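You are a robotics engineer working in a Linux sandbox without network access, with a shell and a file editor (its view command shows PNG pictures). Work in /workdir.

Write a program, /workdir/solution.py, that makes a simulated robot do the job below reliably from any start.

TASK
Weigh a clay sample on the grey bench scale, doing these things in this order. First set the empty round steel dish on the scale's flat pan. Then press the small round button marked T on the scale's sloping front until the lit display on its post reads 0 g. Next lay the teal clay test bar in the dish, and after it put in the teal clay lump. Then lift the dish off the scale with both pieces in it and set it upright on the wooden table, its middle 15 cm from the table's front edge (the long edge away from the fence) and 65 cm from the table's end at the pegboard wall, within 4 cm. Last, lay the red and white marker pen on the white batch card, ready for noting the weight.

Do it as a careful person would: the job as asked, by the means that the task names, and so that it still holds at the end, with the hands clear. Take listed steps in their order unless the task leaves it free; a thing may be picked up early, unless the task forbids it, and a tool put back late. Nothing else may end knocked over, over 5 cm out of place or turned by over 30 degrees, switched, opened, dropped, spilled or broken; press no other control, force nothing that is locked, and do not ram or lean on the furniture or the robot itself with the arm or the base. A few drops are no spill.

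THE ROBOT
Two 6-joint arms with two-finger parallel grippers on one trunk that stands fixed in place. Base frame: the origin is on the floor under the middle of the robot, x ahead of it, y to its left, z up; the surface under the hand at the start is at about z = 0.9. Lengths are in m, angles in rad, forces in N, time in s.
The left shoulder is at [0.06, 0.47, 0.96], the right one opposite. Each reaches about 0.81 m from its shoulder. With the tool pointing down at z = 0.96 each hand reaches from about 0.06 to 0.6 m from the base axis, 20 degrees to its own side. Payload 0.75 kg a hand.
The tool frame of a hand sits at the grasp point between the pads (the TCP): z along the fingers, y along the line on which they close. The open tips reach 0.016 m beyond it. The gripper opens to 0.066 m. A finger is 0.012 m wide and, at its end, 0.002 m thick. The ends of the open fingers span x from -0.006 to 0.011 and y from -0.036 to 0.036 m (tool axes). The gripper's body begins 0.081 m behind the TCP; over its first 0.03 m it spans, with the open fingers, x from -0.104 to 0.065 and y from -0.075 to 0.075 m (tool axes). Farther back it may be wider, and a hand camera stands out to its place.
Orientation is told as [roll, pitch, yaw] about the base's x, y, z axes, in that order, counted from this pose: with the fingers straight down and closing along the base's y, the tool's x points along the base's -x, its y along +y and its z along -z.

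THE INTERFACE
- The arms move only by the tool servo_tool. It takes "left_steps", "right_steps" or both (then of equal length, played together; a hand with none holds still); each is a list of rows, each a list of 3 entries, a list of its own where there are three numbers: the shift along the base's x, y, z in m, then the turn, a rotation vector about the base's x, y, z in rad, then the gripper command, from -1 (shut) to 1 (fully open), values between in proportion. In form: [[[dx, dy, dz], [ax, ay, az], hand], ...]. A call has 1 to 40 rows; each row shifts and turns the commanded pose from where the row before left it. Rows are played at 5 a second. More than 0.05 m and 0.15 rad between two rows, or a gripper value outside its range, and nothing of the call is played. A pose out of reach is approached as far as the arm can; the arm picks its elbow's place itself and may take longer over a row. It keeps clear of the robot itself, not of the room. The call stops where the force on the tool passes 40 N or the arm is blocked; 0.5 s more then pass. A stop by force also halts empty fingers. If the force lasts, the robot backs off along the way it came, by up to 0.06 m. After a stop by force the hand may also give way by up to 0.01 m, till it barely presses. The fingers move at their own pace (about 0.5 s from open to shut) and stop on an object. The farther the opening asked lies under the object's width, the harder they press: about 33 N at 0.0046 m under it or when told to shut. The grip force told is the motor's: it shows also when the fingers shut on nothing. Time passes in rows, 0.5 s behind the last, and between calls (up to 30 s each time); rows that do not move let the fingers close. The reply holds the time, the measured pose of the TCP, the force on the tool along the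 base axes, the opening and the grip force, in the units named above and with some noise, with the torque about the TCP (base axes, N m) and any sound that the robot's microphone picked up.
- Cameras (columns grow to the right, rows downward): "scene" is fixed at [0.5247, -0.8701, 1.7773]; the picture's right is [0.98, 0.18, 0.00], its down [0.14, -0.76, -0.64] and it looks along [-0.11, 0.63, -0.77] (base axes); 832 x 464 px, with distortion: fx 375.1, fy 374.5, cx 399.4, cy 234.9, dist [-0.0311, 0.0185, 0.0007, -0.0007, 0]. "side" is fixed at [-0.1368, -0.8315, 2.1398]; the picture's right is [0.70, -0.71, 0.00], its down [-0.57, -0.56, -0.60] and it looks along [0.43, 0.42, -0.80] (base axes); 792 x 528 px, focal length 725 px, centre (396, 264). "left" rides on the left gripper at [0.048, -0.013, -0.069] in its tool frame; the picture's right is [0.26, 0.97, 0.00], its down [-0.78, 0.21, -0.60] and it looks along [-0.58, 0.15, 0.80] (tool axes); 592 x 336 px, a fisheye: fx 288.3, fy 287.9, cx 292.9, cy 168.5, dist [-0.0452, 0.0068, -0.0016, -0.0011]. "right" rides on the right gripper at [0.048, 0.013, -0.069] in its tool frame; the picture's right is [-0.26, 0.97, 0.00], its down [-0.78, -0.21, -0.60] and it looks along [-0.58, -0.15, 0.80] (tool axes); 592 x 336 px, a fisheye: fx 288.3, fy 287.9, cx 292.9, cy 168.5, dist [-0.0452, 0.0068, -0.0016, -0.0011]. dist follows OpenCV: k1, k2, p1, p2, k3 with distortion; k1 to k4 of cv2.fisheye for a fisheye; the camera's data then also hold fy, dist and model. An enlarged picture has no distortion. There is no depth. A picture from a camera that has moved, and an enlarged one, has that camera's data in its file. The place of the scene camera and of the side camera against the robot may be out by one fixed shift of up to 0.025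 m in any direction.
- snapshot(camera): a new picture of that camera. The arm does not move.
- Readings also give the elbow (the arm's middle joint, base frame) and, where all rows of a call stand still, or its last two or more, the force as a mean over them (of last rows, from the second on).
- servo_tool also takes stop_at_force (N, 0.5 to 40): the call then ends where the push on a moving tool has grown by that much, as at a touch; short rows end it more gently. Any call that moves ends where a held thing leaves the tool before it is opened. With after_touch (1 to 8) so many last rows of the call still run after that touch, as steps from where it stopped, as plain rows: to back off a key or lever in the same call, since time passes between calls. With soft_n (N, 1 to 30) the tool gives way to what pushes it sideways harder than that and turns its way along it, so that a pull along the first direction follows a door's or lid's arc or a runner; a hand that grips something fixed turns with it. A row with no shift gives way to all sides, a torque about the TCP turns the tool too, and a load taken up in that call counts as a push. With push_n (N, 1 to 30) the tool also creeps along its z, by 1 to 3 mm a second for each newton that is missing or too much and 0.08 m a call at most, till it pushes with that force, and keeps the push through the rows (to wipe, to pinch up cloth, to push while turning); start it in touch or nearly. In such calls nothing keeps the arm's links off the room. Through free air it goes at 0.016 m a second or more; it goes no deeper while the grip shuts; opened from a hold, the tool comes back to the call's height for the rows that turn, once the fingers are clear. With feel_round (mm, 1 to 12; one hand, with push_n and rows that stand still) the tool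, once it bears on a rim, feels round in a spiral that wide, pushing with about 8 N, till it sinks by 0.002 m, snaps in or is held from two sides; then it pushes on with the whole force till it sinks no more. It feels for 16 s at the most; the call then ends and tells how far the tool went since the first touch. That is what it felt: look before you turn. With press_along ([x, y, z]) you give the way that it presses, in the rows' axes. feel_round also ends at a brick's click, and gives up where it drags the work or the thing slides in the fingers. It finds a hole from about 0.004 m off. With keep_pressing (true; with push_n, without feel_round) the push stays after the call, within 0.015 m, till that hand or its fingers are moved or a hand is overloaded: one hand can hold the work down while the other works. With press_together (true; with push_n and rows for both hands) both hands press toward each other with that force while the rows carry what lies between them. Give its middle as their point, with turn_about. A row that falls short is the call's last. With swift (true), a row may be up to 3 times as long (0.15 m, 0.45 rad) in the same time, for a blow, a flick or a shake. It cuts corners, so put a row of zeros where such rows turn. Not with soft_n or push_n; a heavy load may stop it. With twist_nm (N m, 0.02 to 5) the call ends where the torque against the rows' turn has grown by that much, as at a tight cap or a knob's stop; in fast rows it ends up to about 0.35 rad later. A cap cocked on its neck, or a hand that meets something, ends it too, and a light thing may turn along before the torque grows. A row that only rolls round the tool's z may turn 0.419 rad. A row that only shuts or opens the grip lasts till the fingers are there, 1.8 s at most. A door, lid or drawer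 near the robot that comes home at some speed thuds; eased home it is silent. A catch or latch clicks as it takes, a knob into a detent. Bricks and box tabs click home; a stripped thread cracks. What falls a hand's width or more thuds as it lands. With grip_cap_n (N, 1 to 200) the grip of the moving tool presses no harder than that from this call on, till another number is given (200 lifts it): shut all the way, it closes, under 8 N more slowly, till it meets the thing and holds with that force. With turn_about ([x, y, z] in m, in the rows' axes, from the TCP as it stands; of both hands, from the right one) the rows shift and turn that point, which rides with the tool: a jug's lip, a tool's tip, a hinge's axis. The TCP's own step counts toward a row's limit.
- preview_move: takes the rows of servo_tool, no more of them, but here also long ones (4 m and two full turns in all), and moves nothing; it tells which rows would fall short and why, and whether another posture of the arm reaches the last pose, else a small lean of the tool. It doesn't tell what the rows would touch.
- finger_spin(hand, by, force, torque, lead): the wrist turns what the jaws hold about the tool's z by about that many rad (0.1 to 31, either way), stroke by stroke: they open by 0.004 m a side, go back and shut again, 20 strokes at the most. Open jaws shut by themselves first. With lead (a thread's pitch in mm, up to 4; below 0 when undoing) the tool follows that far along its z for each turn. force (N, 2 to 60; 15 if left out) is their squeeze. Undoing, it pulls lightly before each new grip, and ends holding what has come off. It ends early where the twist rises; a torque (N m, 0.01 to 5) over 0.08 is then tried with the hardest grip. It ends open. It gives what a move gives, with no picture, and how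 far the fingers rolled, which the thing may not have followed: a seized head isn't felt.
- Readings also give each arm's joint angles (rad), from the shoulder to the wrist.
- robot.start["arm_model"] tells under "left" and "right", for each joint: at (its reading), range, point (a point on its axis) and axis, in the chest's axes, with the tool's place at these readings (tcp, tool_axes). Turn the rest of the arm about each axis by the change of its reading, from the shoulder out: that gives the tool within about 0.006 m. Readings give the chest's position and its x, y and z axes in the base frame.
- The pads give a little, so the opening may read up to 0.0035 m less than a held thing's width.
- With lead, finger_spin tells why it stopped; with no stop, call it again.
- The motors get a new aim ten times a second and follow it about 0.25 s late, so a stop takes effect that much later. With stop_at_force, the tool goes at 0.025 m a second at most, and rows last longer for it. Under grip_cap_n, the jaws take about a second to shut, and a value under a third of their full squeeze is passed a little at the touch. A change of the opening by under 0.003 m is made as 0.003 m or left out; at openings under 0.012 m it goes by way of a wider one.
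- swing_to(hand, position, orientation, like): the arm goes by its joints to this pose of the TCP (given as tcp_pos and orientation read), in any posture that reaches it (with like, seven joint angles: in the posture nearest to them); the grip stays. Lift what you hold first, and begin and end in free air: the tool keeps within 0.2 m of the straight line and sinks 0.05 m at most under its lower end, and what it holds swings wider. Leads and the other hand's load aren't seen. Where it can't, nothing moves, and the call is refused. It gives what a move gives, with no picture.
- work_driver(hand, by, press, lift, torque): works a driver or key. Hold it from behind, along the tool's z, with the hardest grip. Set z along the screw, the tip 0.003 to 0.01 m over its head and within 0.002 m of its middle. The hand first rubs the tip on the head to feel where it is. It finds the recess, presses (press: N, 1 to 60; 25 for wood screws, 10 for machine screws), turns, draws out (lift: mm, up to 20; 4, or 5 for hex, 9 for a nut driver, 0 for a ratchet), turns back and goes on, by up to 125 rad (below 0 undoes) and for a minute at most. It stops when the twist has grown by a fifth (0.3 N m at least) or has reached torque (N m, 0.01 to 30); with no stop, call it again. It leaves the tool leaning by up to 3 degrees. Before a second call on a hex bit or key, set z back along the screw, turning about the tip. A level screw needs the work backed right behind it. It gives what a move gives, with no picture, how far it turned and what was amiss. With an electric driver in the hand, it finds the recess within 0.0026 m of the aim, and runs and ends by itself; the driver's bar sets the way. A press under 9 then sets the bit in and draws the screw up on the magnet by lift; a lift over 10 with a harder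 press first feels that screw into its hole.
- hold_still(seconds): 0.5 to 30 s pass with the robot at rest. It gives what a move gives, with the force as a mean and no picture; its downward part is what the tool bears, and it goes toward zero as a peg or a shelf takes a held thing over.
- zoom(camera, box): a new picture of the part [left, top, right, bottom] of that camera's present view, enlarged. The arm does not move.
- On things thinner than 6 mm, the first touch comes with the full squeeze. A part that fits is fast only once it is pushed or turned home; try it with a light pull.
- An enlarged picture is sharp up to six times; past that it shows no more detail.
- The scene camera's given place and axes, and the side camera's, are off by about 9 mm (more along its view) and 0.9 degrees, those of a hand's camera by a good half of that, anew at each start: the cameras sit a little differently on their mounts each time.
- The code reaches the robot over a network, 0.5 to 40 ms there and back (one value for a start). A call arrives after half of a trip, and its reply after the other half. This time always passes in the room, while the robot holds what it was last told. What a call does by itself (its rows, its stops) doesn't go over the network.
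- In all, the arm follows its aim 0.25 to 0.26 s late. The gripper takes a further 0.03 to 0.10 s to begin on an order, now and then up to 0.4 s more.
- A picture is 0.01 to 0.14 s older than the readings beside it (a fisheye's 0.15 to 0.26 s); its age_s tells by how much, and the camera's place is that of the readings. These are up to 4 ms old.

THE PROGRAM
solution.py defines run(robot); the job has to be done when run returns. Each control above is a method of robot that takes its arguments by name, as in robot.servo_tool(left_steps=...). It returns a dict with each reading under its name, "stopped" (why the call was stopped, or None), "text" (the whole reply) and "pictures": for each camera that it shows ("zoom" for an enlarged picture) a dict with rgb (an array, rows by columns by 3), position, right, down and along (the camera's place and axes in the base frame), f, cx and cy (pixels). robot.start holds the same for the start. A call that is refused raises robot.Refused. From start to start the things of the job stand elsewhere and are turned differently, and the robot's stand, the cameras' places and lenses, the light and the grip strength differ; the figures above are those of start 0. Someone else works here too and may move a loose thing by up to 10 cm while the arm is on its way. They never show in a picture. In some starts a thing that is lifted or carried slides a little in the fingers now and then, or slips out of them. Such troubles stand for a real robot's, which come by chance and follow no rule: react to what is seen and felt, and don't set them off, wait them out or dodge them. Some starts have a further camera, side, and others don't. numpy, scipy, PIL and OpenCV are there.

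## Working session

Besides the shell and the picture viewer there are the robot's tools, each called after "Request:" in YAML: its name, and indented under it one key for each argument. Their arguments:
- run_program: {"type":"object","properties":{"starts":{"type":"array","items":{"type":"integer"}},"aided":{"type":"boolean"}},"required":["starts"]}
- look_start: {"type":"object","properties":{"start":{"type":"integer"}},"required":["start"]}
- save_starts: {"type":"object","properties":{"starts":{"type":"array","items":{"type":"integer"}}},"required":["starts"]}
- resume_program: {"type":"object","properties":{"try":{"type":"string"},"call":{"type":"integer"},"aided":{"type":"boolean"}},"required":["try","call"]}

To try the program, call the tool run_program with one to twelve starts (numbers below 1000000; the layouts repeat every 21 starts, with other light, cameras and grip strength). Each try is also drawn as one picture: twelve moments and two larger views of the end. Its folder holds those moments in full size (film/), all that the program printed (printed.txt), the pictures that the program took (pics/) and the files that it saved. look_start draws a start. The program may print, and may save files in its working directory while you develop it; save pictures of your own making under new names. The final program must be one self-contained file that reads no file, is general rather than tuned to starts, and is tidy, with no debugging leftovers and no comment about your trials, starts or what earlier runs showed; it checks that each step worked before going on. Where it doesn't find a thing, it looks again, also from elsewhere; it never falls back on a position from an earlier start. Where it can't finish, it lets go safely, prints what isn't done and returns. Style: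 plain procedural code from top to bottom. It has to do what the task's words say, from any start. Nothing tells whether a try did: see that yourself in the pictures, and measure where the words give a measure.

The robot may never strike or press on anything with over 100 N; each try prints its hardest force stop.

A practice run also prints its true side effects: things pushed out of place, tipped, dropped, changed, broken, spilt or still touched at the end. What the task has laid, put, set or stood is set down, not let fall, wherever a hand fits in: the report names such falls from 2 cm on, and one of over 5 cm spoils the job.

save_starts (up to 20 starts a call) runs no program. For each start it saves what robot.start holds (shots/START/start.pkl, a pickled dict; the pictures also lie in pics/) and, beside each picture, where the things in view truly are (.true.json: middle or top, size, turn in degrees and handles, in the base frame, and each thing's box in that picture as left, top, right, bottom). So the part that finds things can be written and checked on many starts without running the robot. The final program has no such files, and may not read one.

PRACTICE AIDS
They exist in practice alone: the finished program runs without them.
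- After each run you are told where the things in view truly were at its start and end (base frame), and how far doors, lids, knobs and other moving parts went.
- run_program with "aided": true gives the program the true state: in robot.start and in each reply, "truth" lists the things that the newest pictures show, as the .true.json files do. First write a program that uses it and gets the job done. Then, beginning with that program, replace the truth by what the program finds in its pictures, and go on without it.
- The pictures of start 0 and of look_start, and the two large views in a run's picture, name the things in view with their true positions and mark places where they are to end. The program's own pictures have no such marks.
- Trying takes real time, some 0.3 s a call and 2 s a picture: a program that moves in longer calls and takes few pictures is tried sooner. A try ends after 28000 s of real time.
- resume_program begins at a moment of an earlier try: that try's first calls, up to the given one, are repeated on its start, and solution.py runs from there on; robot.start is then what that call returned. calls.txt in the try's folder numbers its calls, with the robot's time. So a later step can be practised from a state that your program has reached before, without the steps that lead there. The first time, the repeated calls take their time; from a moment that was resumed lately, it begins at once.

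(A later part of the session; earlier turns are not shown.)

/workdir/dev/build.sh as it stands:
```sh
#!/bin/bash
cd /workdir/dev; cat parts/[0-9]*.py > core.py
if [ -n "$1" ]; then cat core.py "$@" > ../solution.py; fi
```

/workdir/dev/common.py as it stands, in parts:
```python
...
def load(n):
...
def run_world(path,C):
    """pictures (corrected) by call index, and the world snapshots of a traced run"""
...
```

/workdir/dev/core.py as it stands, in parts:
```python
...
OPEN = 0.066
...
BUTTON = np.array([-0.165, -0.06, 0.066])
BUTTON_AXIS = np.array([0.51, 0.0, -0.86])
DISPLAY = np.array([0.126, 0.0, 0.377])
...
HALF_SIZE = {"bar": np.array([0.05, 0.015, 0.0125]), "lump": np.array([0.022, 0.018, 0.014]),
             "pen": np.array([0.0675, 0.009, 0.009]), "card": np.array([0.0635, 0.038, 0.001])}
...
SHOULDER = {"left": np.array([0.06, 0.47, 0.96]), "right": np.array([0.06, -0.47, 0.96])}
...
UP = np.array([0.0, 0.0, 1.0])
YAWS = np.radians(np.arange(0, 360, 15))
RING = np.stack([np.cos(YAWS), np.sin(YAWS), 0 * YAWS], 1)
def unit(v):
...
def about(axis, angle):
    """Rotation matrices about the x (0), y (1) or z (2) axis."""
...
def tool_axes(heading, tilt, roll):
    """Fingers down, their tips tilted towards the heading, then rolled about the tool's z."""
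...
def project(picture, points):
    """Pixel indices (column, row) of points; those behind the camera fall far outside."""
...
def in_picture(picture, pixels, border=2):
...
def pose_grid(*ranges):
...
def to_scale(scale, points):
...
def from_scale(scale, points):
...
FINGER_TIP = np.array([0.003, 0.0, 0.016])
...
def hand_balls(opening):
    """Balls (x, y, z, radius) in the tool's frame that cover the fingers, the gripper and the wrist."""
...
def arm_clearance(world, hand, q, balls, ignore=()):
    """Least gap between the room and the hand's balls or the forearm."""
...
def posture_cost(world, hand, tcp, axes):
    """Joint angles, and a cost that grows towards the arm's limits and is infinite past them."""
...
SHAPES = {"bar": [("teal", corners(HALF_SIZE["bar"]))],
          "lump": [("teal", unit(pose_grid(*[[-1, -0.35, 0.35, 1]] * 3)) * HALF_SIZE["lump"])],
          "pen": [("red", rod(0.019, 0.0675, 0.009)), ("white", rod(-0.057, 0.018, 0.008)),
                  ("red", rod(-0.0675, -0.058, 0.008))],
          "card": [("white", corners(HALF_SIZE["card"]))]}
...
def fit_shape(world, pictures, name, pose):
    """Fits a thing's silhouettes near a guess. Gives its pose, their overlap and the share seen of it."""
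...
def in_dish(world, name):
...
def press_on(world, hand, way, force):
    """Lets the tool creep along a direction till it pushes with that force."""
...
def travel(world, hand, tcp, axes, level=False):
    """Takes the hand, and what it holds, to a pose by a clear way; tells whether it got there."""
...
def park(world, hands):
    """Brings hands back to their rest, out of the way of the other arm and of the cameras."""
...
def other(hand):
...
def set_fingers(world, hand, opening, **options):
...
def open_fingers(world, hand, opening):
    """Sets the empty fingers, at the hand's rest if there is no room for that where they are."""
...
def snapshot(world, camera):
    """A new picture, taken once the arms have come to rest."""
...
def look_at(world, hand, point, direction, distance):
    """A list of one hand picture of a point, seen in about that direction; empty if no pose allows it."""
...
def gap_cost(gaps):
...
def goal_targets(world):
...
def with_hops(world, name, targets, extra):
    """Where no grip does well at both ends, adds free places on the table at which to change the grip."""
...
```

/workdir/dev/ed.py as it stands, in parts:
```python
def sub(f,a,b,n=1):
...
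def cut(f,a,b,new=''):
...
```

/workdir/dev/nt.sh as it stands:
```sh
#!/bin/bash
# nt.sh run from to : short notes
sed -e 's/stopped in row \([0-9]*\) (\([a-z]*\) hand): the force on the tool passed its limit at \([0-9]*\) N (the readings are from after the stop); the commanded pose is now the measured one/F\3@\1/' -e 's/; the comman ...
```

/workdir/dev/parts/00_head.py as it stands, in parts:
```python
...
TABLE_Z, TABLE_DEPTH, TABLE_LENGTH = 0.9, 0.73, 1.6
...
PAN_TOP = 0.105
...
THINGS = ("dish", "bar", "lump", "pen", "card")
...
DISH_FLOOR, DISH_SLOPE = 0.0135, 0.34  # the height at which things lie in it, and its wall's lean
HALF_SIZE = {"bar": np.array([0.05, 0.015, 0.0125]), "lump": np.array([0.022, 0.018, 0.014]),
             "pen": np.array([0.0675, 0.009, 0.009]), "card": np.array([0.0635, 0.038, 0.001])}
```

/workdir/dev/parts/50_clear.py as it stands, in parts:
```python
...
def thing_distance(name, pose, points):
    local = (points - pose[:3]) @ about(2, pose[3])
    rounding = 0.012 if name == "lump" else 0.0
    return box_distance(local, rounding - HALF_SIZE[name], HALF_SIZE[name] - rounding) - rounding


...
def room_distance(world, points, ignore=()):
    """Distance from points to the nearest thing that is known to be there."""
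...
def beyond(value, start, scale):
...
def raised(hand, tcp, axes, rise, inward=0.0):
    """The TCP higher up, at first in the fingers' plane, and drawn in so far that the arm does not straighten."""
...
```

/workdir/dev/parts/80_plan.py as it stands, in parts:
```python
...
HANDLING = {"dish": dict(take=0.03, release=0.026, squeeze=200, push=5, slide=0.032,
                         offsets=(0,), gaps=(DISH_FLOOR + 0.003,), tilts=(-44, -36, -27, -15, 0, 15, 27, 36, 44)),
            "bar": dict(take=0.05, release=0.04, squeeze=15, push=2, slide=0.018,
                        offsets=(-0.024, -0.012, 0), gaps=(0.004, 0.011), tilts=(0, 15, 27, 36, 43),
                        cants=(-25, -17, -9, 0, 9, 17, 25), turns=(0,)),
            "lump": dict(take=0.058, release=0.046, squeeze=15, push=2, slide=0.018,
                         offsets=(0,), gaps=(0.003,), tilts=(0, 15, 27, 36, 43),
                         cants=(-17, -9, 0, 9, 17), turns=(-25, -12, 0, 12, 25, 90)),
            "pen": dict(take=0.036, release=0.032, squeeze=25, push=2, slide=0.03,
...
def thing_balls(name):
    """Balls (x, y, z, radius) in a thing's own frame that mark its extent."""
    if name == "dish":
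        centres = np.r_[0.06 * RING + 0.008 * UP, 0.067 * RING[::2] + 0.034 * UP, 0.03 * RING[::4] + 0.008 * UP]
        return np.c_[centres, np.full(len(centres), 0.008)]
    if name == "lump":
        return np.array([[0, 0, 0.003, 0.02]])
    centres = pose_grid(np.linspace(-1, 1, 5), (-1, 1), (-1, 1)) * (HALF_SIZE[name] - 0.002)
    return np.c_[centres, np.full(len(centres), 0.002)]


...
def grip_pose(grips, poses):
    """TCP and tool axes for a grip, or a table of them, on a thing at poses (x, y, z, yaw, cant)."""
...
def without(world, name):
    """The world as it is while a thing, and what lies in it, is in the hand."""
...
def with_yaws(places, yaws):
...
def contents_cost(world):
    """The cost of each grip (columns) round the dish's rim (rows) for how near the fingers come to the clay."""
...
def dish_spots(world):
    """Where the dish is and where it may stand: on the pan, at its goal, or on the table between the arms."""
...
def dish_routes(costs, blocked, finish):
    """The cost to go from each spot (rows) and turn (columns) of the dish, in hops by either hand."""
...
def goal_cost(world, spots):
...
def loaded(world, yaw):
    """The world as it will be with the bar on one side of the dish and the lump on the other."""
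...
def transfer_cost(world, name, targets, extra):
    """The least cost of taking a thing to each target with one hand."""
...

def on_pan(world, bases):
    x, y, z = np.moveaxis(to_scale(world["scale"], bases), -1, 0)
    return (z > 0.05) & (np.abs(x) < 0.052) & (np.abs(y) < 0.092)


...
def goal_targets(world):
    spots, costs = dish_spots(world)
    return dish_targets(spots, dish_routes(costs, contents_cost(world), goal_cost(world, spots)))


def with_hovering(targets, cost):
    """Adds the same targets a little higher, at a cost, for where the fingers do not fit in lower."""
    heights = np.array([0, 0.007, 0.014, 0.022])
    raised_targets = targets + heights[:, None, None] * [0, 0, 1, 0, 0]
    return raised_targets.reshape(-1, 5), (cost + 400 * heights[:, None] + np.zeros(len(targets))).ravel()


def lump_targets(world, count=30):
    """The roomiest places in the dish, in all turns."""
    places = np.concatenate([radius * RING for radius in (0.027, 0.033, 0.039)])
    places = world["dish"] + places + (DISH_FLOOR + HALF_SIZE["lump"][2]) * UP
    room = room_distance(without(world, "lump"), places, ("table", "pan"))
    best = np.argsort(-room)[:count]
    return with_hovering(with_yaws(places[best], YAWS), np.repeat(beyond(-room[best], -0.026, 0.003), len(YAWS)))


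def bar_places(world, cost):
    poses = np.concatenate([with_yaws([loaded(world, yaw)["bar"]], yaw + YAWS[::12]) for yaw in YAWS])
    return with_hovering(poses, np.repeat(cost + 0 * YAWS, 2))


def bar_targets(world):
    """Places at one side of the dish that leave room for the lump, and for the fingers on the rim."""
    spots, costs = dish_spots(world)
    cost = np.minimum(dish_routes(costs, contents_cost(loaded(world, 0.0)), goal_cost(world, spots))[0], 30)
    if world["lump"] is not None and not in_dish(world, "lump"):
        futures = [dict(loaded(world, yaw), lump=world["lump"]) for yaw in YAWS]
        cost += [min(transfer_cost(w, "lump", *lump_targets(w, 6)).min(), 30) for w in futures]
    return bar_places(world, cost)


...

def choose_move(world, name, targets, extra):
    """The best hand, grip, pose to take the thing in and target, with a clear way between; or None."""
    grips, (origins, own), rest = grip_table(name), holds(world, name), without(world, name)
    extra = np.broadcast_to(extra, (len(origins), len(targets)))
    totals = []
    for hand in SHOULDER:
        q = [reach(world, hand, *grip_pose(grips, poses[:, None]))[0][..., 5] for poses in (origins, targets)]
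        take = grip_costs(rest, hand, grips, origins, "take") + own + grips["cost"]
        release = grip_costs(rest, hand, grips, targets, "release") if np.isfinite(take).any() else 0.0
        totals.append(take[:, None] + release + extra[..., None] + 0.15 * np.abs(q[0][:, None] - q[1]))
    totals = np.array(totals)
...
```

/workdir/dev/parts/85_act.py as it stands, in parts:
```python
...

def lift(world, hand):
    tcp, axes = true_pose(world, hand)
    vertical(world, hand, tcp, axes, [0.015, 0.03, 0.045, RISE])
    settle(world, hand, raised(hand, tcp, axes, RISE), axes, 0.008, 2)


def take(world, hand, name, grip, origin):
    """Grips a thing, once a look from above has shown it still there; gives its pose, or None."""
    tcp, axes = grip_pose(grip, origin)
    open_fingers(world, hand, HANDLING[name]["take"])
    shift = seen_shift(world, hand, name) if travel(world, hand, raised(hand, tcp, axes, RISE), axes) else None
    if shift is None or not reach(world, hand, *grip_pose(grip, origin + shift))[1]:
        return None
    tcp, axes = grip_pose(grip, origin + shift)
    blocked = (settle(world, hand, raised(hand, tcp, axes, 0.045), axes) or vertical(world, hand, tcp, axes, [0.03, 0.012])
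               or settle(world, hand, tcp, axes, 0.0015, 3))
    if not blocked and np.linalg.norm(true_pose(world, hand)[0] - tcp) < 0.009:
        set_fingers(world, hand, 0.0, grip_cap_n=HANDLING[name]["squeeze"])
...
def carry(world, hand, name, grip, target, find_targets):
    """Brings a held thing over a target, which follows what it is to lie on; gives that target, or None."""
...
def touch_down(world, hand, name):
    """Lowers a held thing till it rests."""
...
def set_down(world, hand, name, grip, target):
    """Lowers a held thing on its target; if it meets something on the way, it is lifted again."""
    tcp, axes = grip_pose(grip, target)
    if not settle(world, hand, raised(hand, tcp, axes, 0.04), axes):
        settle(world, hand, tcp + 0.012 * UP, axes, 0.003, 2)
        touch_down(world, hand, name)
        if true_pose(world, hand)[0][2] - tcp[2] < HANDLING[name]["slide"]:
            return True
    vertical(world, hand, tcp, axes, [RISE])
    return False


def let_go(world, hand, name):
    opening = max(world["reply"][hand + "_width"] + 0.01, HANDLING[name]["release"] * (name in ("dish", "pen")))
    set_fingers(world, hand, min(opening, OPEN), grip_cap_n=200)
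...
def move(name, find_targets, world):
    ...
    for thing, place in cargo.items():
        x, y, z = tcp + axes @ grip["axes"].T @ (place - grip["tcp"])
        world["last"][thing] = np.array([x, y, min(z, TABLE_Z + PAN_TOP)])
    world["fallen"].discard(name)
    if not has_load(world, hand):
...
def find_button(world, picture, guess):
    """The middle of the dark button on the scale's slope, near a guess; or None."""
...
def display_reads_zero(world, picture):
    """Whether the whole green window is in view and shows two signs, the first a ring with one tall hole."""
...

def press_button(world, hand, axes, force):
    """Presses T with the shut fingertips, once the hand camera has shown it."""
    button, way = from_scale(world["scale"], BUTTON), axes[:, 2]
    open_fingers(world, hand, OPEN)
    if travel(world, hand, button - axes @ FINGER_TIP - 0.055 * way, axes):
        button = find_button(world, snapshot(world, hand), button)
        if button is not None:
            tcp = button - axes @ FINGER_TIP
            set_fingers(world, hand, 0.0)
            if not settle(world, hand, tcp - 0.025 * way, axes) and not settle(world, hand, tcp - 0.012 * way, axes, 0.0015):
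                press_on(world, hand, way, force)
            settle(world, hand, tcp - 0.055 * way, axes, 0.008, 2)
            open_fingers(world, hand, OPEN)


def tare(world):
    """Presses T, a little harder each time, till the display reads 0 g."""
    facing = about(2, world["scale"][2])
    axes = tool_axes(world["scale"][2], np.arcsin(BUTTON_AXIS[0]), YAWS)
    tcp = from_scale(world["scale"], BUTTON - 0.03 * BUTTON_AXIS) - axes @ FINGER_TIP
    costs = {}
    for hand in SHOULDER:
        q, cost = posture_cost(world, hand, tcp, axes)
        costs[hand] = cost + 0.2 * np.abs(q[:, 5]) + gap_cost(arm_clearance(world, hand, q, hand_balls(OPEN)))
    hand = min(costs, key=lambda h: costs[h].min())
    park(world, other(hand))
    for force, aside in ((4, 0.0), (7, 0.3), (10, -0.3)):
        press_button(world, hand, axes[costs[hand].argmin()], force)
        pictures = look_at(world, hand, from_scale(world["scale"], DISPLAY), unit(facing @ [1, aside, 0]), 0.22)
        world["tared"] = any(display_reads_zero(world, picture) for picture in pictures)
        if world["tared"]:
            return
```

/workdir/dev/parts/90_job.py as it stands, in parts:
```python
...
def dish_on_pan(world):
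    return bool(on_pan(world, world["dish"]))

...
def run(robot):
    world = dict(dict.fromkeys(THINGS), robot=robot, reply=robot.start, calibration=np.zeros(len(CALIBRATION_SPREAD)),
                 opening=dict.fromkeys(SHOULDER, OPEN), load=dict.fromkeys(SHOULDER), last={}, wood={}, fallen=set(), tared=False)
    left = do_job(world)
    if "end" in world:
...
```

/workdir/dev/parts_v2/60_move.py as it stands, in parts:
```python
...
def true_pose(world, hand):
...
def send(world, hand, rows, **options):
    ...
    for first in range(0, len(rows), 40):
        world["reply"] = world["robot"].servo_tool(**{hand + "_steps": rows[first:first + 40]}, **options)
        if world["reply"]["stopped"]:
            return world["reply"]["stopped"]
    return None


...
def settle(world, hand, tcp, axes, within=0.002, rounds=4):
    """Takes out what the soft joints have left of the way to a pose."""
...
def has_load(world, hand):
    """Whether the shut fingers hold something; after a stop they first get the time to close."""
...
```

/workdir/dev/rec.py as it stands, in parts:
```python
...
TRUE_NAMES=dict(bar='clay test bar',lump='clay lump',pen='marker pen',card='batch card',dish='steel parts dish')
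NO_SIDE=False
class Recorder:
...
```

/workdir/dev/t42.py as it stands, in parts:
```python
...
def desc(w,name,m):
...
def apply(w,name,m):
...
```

```bash
cd /workdir/dev; export OMP_NUM_THREADS=1; cat > t61.py <<'E'
# when was the dish / card pushed (truth per call), for aided runs
import pickle,sys,numpy as np
for run in sys.argv[1:]:
    L=pickle.load(open(f'/workdir/runs/{run}/log.pkl','rb')); notes=open(f'/workdir/runs/{run}/notes.txt').read().split('\n')
    N={}
    for l in notes:
        if l.strip(): N.setdefault(int(l.split()[0]),[]).append(l.split()[2])
    last={}; out=[]
    for k,(n,kw,r) in enumerate(L):
        for t in r.get('truth',[]) or []:
            if t['name'] in('steel parts dish','batch card'):
                c=np.array(t['centre']); p=last.get(t['name']); last[t['name']]=c
                if p is not None and 0.003<np.linalg.norm(c-p)<0.05 and abs(c[2]-p[2])<0.003 and (abs(c[2]-1.026)<0.003 or c[2]<0.923):
                    held=any(0.0015<r.get(h+'_width',1)<0.007 for h in('left','right'))
                    if not held: out.append('%d:%s%s%s'%(k,t['name'][-4:],np.round((c-p)[:2]*1000).astype(int),N.get(k,[n[:4]])[0]))
    print(run[4:],' '.join(out))
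E
python t61.py 021_start{0,1,2,3,4,5,6,7,9,10,14,17}; ./nt.sh 021_start7 126 147 XX | cut -c1-130
```

```text
start0 
start1 89:dish[ 1 -1]set_fingers 219:dish[-3 -3]serv 320:card[-9  1]serv
start2 
start3 259:card[-7 -1]serv
start4 
start5 
start6 61:dish[-12  13]hold 255:card[-10  -2]serv
start7 87:dish[-4  3]serv 141:dish[1 4]press_on 144:dish[-1  3]serv
start9 
start10 224:dish[3 0]serv 248:dish[-9 14]STOPPED
start14 97:dish[ 9 10]hold 128:dish[2 1]set_fingers 266:dish[2 4]serv
start17 94:dish[-4  3]serv 208:dish[-1 -2]press_on 211:dish[5 1]serv
126  set_fingers (from 125) 0.000 -> 0.0298 force 12.6
128  settle (from 127) None off mm [ 2. -0.5 -0.1] force [ 9.1 0.9 -5.9]
133  travel (from 128) True off mm [ 0.1 -0.5 -5.2] force [-16.7 -19.7 -10.5]
137  find (from 137) dish [ 0.5777 -0.0396 1.005 ] err mm [ 1.7 -9.6]
137  has_moved (from 133) ('dish', False)
138  settle (from 137) None off mm [-0.2 -0.6 1.5] force [-6.7 -6.9 -0.4]
139  settle (from 138) None off mm [-0.2 0.1 -2.4] force [-20.2 -23.4 -10.7]
140  press_on (from 139) None way [-0. -0. -1.] push 2 tcp [ 0.5425 -0.0312 1.0434] force [-4.7 -5.8 -0.1] width 0.0298
141  press_on (from 140) None way [-0. -0. -1.] push 2 tcp [ 0.5427 -0.0335 1.0434] force [-15.5 -19.6 -5.6] width 0.0296
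142  press_on (from 141) None way [-0. -0. -1.] push 2 tcp [ 0.544 -0.0335 1.0428] force [ -9.4 -13.9 -2.2] width 0.0296
142  set_down (from 137) True z over 0.0002
143  set_fingers (from 142) 0.040 -> 0.0392 force 0.1
145  settle (from 144) None off mm [-1.7 1.9 1.8] force [17.2 19.6 8.4]
146  set_fingers (from 145) 0.066 -> 0.0656 force 0.0
147  travel (from 146) True off mm [0.3 2. 0.5] force [-1.2 0.6 -8.4]
```

```bash
cd /workdir/dev; export OMP_NUM_THREADS=1; cp -r parts parts_v3; cat ed.py; cat t42.py; cat > t62.py <<'E'
from common import *
import core as C,sys
hs=(0.009,0.011,0.014); out={h:[] for h in hs}
for run in sys.argv[1:]:
    P,W,log=run_world('/workdir/runs/'+run,C); w=dict(W[-1][3],bar=None,dish=None)
    rows={h:[] for h in hs}
    for c,p in P.items():
        t=p['truth'].get('clay lump')
        if p['camera'] not in C.SHOULDER or not t or t['centre'][2]>0.912: continue
        d=np.array(t['centre'])-p['position']; r=np.linalg.norm(d)
        if r>0.33 or not C.in_picture(p,C.project(p,np.array(t['centre'])),40): continue
        for h in hs:
            C.HALF_SIZE['lump'][2]=h; C.SHAPES['lump']=[("teal", C.unit(C.pose_grid(*[[-1, -0.35, 0.35, 1]] * 3)) * C.HALF_SIZE["lump"])]
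            pose,ov,sh=C.fit_shape(w,[p],'lump',np.r_[t['centre'][:2],0.9+h,np.radians(t['yaw']+8)])
            if sh>0.9: rows[h].append(np.r_[d[:2]/-d[2],(pose[:2]-t['centre'][:2])*1000,ov])
    for h in hs:
        R=np.array(rows[h])
        if len(R)>1: out[h].append(np.c_[R[:,:4]-R[:,:4].mean(0),R[:,4]])
for h in hs:
    R=np.concatenate(out[h]); print(h,len(R),'height error mm',(R[:,:2]*R[:,2:4]).sum()/(R[:,:2]**2).sum(),'rms',R[:,2:4].std(),'overlap',R[:,4].mean())
E
python t62.py 021_start{0,1,2,3,4,5,6,9,10,14,17}
```

```text
def sub(f,a,b,n=1):
    s=open('/workdir/dev/parts/'+f).read(); assert s.count(a)>=1,(f,a); 
    if n==1: assert s.count(a)==1,(f,a,s.count(a))
    open('/workdir/dev/parts/'+f,'w').write(s.replace(a,b))
def cut(f,a,b,new=''):
    s=open('/workdir/dev/parts/'+f).read(); i=s.index(a); j=s.index(b,i) if b else len(s)
    open('/workdir/dev/parts/'+f,'w').write(s[:i]+new+s[j:])
from common import *
import core as C, sys, time
from multiprocessing import Pool
LAY=pickle.load(open('layouts.pkl','rb'))
def desc(w,name,m):
    if m is None: return name+' NONE'
    hand,grip,o,t=m
    st=[C.reach(w,hand,*C.grip_pose(grip,p))[2] for p in (o,t)]
    tilt=np.degrees(np.arccos(-grip['axes'][2,2]))
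    where=''
    if name=='dish': where='pan%s'%np.round(C.to_scale(w['scale'],t[:3])[:2]*100).astype(int) if t[2]>0.95 else 'G%.0f'%(1e3*np.linalg.norm(t[:3]-C.goal_place(w))) if np.linalg.norm(t[:3]-C.goal_place(w))<0.02 else 'tab%s'%np.round(C.to_scale(w['scale'],t[:3])[:2]*100).astype(int)
    if name in('bar','lump'): where='h%.0f'%(1e3*(t[2]-w['dish'][2]-C.DISH_FLOOR-C.HALF_SIZE[name][2]))+(' z%.0f x%.0f'%(1e3*grip['tcp'][2],1e3*grip['tcp'][0]) if name=='bar' else '')
    if name!='dish' and t[2]<0.95 and (name!='pen' or np.linalg.norm(t[:2]-w['card'][:2])>0.05): where='HOP'
    if name=='lump': name+='(%.0f)'%((np.degrees(o[3]-w['lump'][3])+90)%180-90)
    if o[4]: name+='(cant%.0f)'%np.degrees(o[4])
    if name[:3]=='pen' and where!='HOP': where='off%.0f a%.0f'%(1e3*np.linalg.norm(t[:2]-w['card'][:2]),np.degrees(np.arcsin(abs(np.sin(t[3]-w['card'][3])))))
    return '%s %s t%.0f %.0f/%.0f %s '%(name,hand[0].upper(),tilt,st[0]*1e3,st[1]*1e3,where)
def apply(w,name,m):
    hand,grip,o,t=m
    if name=='dish':
        for k in('bar','lump'):
            if C.in_dish(w,k): w[k]=np.r_[t[:3]+C.about(2,t[3]-o[3])@(w[k][:3]-o[:3]),w[k][3]+t[3]-o[3]]
        w['dish']=t[:3].copy()
    else: w[name]=t[:4].copy()
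def one(n):
    w=dict(LAY[n],calibration=np.zeros(36)); w['lump']=w['lump'].copy(); w['lump'][2]=0.914; w['lump'][3]+=0.14; out=[]; t0=time.time()
    def step(name,tg):
        m=C.choose_move(w,name,*C.with_hops(w,name,*tg)); out.append(desc(w,name,m))
        if m: apply(w,name,m)
        return m
    for _ in range(3):
        spots,costs=C.dish_spots(w); finish=C.pan_cost(w,spots,costs); togo=C.dish_routes(costs,C.contents_cost(w),finish)
        if finish[0]<togo[0,0]+3: break
        if not step('dish',C.dish_targets(spots,togo)): break
    for name,tg in (('bar',C.bar_targets),('lump',C.lump_targets)):
        for _ in range(3):
            if C.in_dish(w,name) or not step(name,tg(w)): break
    for _ in range(3):
        if np.linalg.norm(w['dish']-C.goal_place(w))<0.02: break
        if not step('dish',C.goal_targets(w)): break
    for _ in range(3):
        if C.pen_on_card(w) or not step('pen',C.pen_targets(w)): break
    print(n,'%.0fs'%(time.time()-t0),' | '.join(out),flush=True)
if __name__=='__main__':
    with Pool(2) as p: p.map(one,[int(a) for a in sys.argv[1:]] or range(21),1)
0.009 52 height error mm -1.966474102166476 rms 0.8666477248761235 overlap 0.9024485835898007
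0.011 51 height error mm -4.170213115772964 rms 1.1124269361586483 overlap 0.8869796270026984
0.014 51 height error mm -7.2250279329909555 rms 1.7188968146086305 overlap 0.8605972654001001
```

```bash
cd /workdir/dev; export OMP_NUM_THREADS=1; cat > t63.py <<'E'
# moves of things that the robot did not make
import pickle,sys,glob,numpy as np
for run in sys.argv[1:]:
    L=pickle.load(open(f'{run}/log.pkl','rb'))
    last={}; out=[]
    for k,(n,kw,r) in enumerate(L):
        for t in r.get('truth',[]) or []:
            if t['name'] in('steel parts dish','batch card','clay test bar','clay lump','marker pen'):
                c=np.array(t['centre']); p=last.get(t['name']); last[t['name']]=c
                if 'left_tcp_pos' in r: rr=r
                if p is not None and 0.015<np.linalg.norm(c-p)<0.11 and abs(c[2]-p[2])<0.002 and all(rr[h+'_gripper_force']<3 or rr[h+'_width']<0.001 or t['name']=='batch card' or np.linalg.norm(np.array(rr[h+'_tcp_pos'])-c)>0.12 for h in('left','right')):
                    out.append('%d:%s z%.3f %s->%s'%(k,t['name'][-4:],c[2],p[:2],np.round((c-p)[:2]*1000).astype(int)))
    print(run[-11:],' '.join(out))
E
python t63.py ../runs/02[01]_* ../runs/019_*
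```

```text
/020_start0 
020_start11 
020_start14 
020_start17 57:dish z0.921 [0.755 0.325]->[-21 -49]
020_start20 
/020_start4 87:dish z0.921 [ 0.364 -0.094]->[ 16 -54] 88:dish z0.921 [ 0.38  -0.148]->[  7 -22]
/020_start7 
/020_start8 76:dish z1.026 [ 0.481 -0.053]->[-14  12]
/021_start0 127:card z0.901 [ 0.693 -0.532]->[  9 -50]
/021_start1 
021_start10 248:dish z1.026 [ 0.529 -0.013]->[-9 14] 248: bar z1.031 [ 0.54  -0.023]->[-9 13]
021_start14 96:dish z0.921 [ 0.307 -0.107]->[35 44]
021_start17 61:dish z0.921 [0.755 0.325]->[56 16]
/021_start2 
/021_start3 60:dish z0.921 [0.656 0.272]->[52 38]
/021_start4 
/021_start5 
/021_start6 60:dish z0.921 [0.596 0.263]->[-42  47] 61:dish z0.921 [0.554 0.31 ]->[-12  13]
/021_start7 
/021_start9 
/019_start0 97:dish z0.921 [0.534 0.083]->[ 74 -58]
/019_start4 
/019_start7 
/019_start8 358: pen z0.910 [ 0.551 -0.431]->[-67 -17]
```

```bash
cd /workdir/dev; export OMP_NUM_THREADS=1; python - <<'E'
import pickle
L=pickle.load(open('/workdir/runs/021_start7/log.pkl','rb'))
print(L[107][2].keys(), L[107][2].get('heard'), L[106][2].get('heard','absent'))
from ed import *
sub('00_head.py','"lump": np.array([0.022, 0.018, 0.014])','"lump": np.array([0.022, 0.018, 0.009])')
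sub('50_clear.py','rounding = 0.012 if name == "lump" else 0.0','rounding = HALF_SIZE[name][2] if name == "lump" else 0.0')
sub('80_plan.py','return np.array([[0, 0, 0.003, 0.02]])','return np.array([[x, 0, 0.006, 0.016] for x in (-0.007, 0.007)])')
sub('80_plan.py','''offsets=(0,), gaps=(0.003,), tilts=(0, 15, 27, 36, 43),
                         cants=(-17, -9, 0, 9, 17), turns=(-25, -12, 0, 12, 25, 90)),''','''offsets=(0,), gaps=(0.002,), tilts=(0, 15, 27, 36, 43),
                         cants=(0,), turns=(-25, -12, 0, 12, 25, 90)),''')
sub('80_plan.py','heights = np.array([0, 0.007, 0.014, 0.022])','heights = np.array([0, 0.007, 0.014, 0.022, 0.032])')
cut('80_plan.py','def lump_targets(','def bar_places(','''def lump_places(world, count):
    """The roomiest places for the lump in the dish, and their cost."""
    places = np.concatenate([radius * RING for radius in (0.027, 0.033, 0.039)])
    places = world["dish"] + places + (DISH_FLOOR + HALF_SIZE["lump"][2]) * UP
    room = room_distance(without(world, "lump"), places, ("table", "pan"))
    best = np.argsort(-room)[:count]
    return places[best], beyond(-room[best], -0.025, 0.003)


def in_all_turns(places, cost):
    return with_hovering(with_yaws(places, YAWS), np.repeat(cost, len(YAWS)))


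def onward_costs(world, futures):
    """How hard it will be to take the dish to its goal, for each way in which the clay may lie in it."""
    spots, costs = dish_spots(world)
    return np.minimum([dish_routes(costs, contents_cost(w), goal_cost(world, spots))[0] for w in futures], 30)


def lump_targets(world):
    """Places in the dish that leave room for the fingers on the rim."""
    places, cost = lump_places(world, 30)
    return in_all_turns(places, cost + onward_costs(world, [dict(world, lump=np.r_[p, 0]) for p in places])[:, 0])


''')
cut('80_plan.py','''    spots, costs = dish_spots(world)
    cost = np.minimum(dish_routes(costs, contents_cost(loaded''','    if world["lump"] is not None and not in_dish','''    cost = onward_costs(world, [loaded(world, 0.0)])[0]
''')
sub('80_plan.py','transfer_cost(w, "lump", *lump_targets(w, 6))','transfer_cost(w, "lump", *in_all_turns(*lump_places(w, 6)))')
# failure memory
sub('80_plan.py','''def choose_move(world, name, targets, extra):''','''def failed_cost(world, name, axes):
    """A cost for tool poses that are like those in which the thing was missed or lost before."""
    return sum(2 * np.exp(-((axes - failed) ** 2).sum((-1, -2)) / 0.1) for failed in world["failed"][name])


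def choose_move(world, name, targets, extra):''')
sub('80_plan.py','''    extra = np.broadcast_to(extra, (len(origins), len(targets)))
''','''    own = own + failed_cost(world, name, grip_pose(grips, origins[:, None])[1])
    extra = np.broadcast_to(extra, (len(origins), len(targets)))
''')
sub('85_act.py','''    lift(world, hand)
    world[name] = None
    return None
''','''    lift(world, hand)
    world[name] = None
    world["failed"][name].append(axes)
    return None
''')
sub('85_act.py','''    if not settle(world, hand, raised(hand, tcp, axes, 0.04), axes):
        settle(world, hand, tcp + 0.012 * UP, axes, 0.003, 2)
        touch_down(world, hand, name)
        if true_pose(world, hand)[0][2] - tcp[2] < HANDLING[name]["slide"]:
            return True
''','''    if not settle(world, hand, raised(hand, tcp, axes, 0.04), axes):
        settle(world, hand, tcp + 0.012 * UP, axes, 0.003, 2)
        if has_load(world, hand):
            touch_down(world, hand, name)
            if true_pose(world, hand)[0][2] - tcp[2] < HANDLING[name]["slide"]:
                return True
''')
cut('85_act.py','''    lift(world, hand)
    for place, find_places in''','    let_go(world, hand, name)\n    lift','''    lift(world, hand)
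    is_down = False
    for place, find_places in ((target, find_targets), (origin, None)):
        if not is_down and has_load(world, hand):
            place = carry(world, hand, name, grip, place, find_places)
            is_down = place is not None and set_down(world, hand, name, grip, place)
    world["fallen"].discard(name)
    if not is_down and has_load(world, hand):
        touch_down(world, hand, name)
    elif not is_down:
        print(f"The {name} has slipped out of the fingers.")
        world["fallen"].add(name)
        world["failed"][name].append(grip_pose(grip, origin)[1])
    tcp, axes = true_pose(world, hand)
    for thing, place in cargo.items():
        world["last"][thing] = np.minimum(tcp + axes @ grip["axes"].T @ (place - grip["tcp"]), [9, 9, TABLE_Z + PAN_TOP])
''')
sub('90_job.py','fallen=set(), tared=False)','fallen=set(),\n                 failed={name: [] for name in THINGS}, tared=False)')
sub('80_plan.py','''def on_pan(world, bases):
    x, y, z = np.moveaxis(to_scale(world["scale"], bases), -1, 0)
    return (z > 0.05) & (np.abs(x) < 0.052) & (np.abs(y) < 0.092)''','''def on_pan(world, bases, spare=0.0):
    x, y, z = np.moveaxis(to_scale(world["scale"], bases), -1, 0)
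    return (z > 0.05) & (np.abs(x) < 0.052 + spare) & (np.abs(y) < 0.092 + spare)''')
sub('90_job.py','return bool(on_pan(world, world["dish"]))','return bool(on_pan(world, world["dish"], 0.03 if world["tared"] else 0.0))')
sub('60_move.py','''        world["reply"] = world["robot"].servo_tool(**{hand + "_steps": rows[first:first + 40]}, **options)
''','''        try:
            world["reply"] = world["robot"].servo_tool(**{hand + "_steps": rows[first:first + 40]}, **options)
        except world["robot"].Refused as refusal:
            return f"refused: {refusal}"
''')
E
sed -i "s/w\['lump'\]\[2\]=0.914/w['lump'][2]=0.909; w['failed']={n:[] for n in C.THINGS}/" t42.py; ./build.sh; sed -n '/^def move/,/^# ----/p' parts/85_act.py
```

```text
dict_keys(['stopped', 't', 'left_tcp_pos', 'left_orientation', 'left_force', 'left_mean force', 'left_ft_torque', 'left_width', 'left_gripper_force', 'left_joint angles', 'left_elbow', 'right_tcp_pos', 'right_orientation', 'right_force', 'right_mean force', 'right_ft_torque', 'right_width', 'right_gripper_force', 'right_joint angles', 'right_elbow', "right joints allow a turn about the tool's z of", 'chest position', 'chest axes', 'heard', 'truth', 'pictures']) click absent
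def move(name, find_targets, world):
    """One go at moving a thing to the best of its targets, or else back, with a look at where it has ended."""
    plan = choose_move(world, name, *with_hops(world, name, *find_targets(world)))
    if plan is None:
        world[name] = None
        world["fallen"].discard(name)
        return
    hand, grip, origin, target = plan
    park(world, other(hand))
    origin = take(world, hand, name, grip, origin)
    if origin is None:
        return
    cargo = {thing: (world[thing][:3] - origin[:3]) @ about(2, origin[3]) for thing in with_contents(world, name)}
    world.update(dict.fromkeys(cargo))
    world["load"][hand] = grip["release"]
    lift(world, hand)
    is_down = False
    for place, find_places in ((target, find_targets), (origin, None)):
        if not is_down and has_load(world, hand):
            place = carry(world, hand, name, grip, place, find_places)
            is_down = place is not None and set_down(world, hand, name, grip, place)
    world["fallen"].discard(name)
    if not is_down and has_load(world, hand):
        touch_down(world, hand, name)
    elif not is_down:
        print(f"The {name} has slipped out of the fingers.")
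        world["fallen"].add(name)
        world["failed"][name].append(grip_pose(grip, origin)[1])
    tcp, axes = true_pose(world, hand)
    for thing, place in cargo.items():
        world["last"][thing] = np.minimum(tcp + axes @ grip["axes"].T @ (place - grip["tcp"]), [9, 9, TABLE_Z + PAN_TOP])
    let_go(world, hand, name)
    lift(world, hand)
    check_round(world, hand, world["last"][name])


# ---------------------------------------------------------------- setting the scale to zero
```

```bash
cd /workdir/dev; export OMP_NUM_THREADS=1 OPENBLAS_NUM_THREADS=1; python - <<'E'
from ed import *
sub('85_act.py','''        world["last"][thing] = np.minimum(tcp + axes @ grip["axes"].T @ (place - grip["tcp"]), [9, 9, TABLE_Z + PAN_TOP])
''','''        x, y, z = tcp + axes @ grip["axes"].T @ (place - grip["tcp"])
        world["last"][thing] = np.array([x, y, min(z, TABLE_Z + PAN_TOP)])
''')
cut('85_act.py','def press_button(',None,'''def press_button(world, hand, axes, force):
    """Presses T with the shut fingertips, once the hand camera has shown it; tells whether it clicked."""
    guess, way = from_scale(world["scale"], BUTTON), axes[:, 2]
    open_fingers(world, hand, OPEN)
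    if not travel(world, hand, guess - axes @ FINGER_TIP - 0.055 * way, axes):
        return False
    button = find_button(world, snapshot(world, hand), guess)
    if button is None:
        return False
    tcp = button - axes @ FINGER_TIP
    set_fingers(world, hand, 0.0)
    if not settle(world, hand, tcp - 0.025 * way, axes) and not settle(world, hand, tcp - 0.012 * way, axes, 0.0015):
        press_on(world, hand, way, force)
    clicked = "click" in str(world["reply"].get("heard"))
    settle(world, hand, tcp - 0.055 * way, axes, 0.008, 2)
    open_fingers(world, hand, OPEN)
    return clicked


def tare(world):
    """Presses T, each time a little harder and with the hand turned otherwise, till the display reads 0 g."""
    facing = about(2, world["scale"][2])
    axes = tool_axes(world["scale"][2], np.arcsin(BUTTON_AXIS[0]), YAWS)
    tcp = from_scale(world["scale"], BUTTON - 0.03 * BUTTON_AXIS) - axes @ FINGER_TIP
    costs = {}
    for hand in SHOULDER:
        q, cost = posture_cost(world, hand, tcp, axes)
        costs[hand] = cost + 0.2 * np.abs(q[:, 5]) + gap_cost(arm_clearance(world, hand, q, hand_balls(OPEN)))
    hand = min(costs, key=lambda h: costs[h].min())
    park(world, other(hand))
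    clicks = 0
    for roll, force, aside in zip(np.argsort(costs[hand])[::2], (4, 7, 10), (0.0, 0.3, -0.3)):
        clicks += press_button(world, hand, axes[roll], force)
        pictures = look_at(world, hand, from_scale(world["scale"], DISPLAY), unit(facing @ [1, aside, 0]), 0.22)
        world["tared"] = any(display_reads_zero(world, picture) for picture in pictures)
        if world["tared"]:
            return
    if clicks > 1:
        print("The display could not be read, but the T button has clicked.")
        world["tared"] = True


''')
E
./build.sh; timeout 550 python t42.py 7 16 4 18 5 10
```

```text
16 14s dish L t47 571/579 pan[-4  0]  | bar R t43 452/580 h0 z16 x-16  | lump(0) R t0 448/386 HOP  | lump(0) R t43 500/564 h14  | dish L t47 579/325 G0  | pen R t43 470/579 off18 a0 
7 28s dish L t47 547/578 pan[-4 -2]  | bar R t43 493/579 h0 z12 x-32  | lump(0) R t0 469/368 HOP  | lump(0) R t43 483/562 h14  | dish L t47 578/353 G0  | pen R t36 396/572 off18 a45 
4 24s dish L t24 570/417 tab[-31   9]  | dish R t33 447/559 pan[-4 -8]  | bar(cant17) R t43 504/581 h0 z9 x-1  | lump(0) R t43 433/569 h14  | dish R t40 574/546 tab[-31  18]  | dish L t19 373/347 G0  | pen R t43 398/576 off18 a15 
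18 19s dish L t40 529/574 pan[-4 -2]  | bar R t43 469/573 h0 z9 x-1  | lump(0) R t43 545/554 h14  | dish L t40 574/341 G0  | pen R t43 366/566 off0 a75 
10 20s dish L t33 526/567 pan[-4  0]  | bar R t43 443/576 h0 z9 x-1  | lump(0) R t15 453/509 HOP  | lump(0) L t36 539/575 h7  | dish L t33 567/327 G0  | pen R t43 494/561 off0 a60 
5 29s dish L t19 552/372 tab[-23  27]  | dish R t19 541/521 pan[-2 -2]  | bar R t36 473/564 h0 z9 x-12  | lump(12) R t15 400/573 h-0  | dish R t33 512/570 G0  | pen R t43 469/573 off10 a75 
```

```bash
cd /workdir/dev; export OMP_NUM_THREADS=1; cat > t60.py <<'E'
from common import *
import core as C,sys,time
W=pickle.load(open('/workdir/runs/021_start7/worlds.pkl','rb'))
w=[x for x in W if x[1]=='choose_move' and x[0]==152][0][3]; w['lump'][2]=0.909; w['failed']={n:[] for n in C.THINGS}
import t42
t0=time.time()
for _ in range(2):
    m=C.choose_move(w,'lump',*C.with_hops(w,'lump',*C.lump_targets(w))); print(t42.desc(w,'lump',m),m[3]-[*w['dish'],0,0],time.time()-t0); t42.apply(w,'lump',m)
    if C.in_dish(w,'lump'): break
print(t42.desc(w,'dish',C.choose_move(w,'dish',*C.goal_targets(w))))
E
python t60.py; sed -i 's/^NO_SIDE=False/NO_SIDE=True/' rec.py; ./build.sh rec.py
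```

```text
lump(0) R t0 468/370 HOP  [-0.205 -0.339 -0.096  3.403  0.   ] 3.3865859508514404
lump(0) R t43 485/589 h22  [ 0.01  -0.038  0.044  1.047  0.   ] 6.336307525634766
dish L t47 575/353 G0 
```

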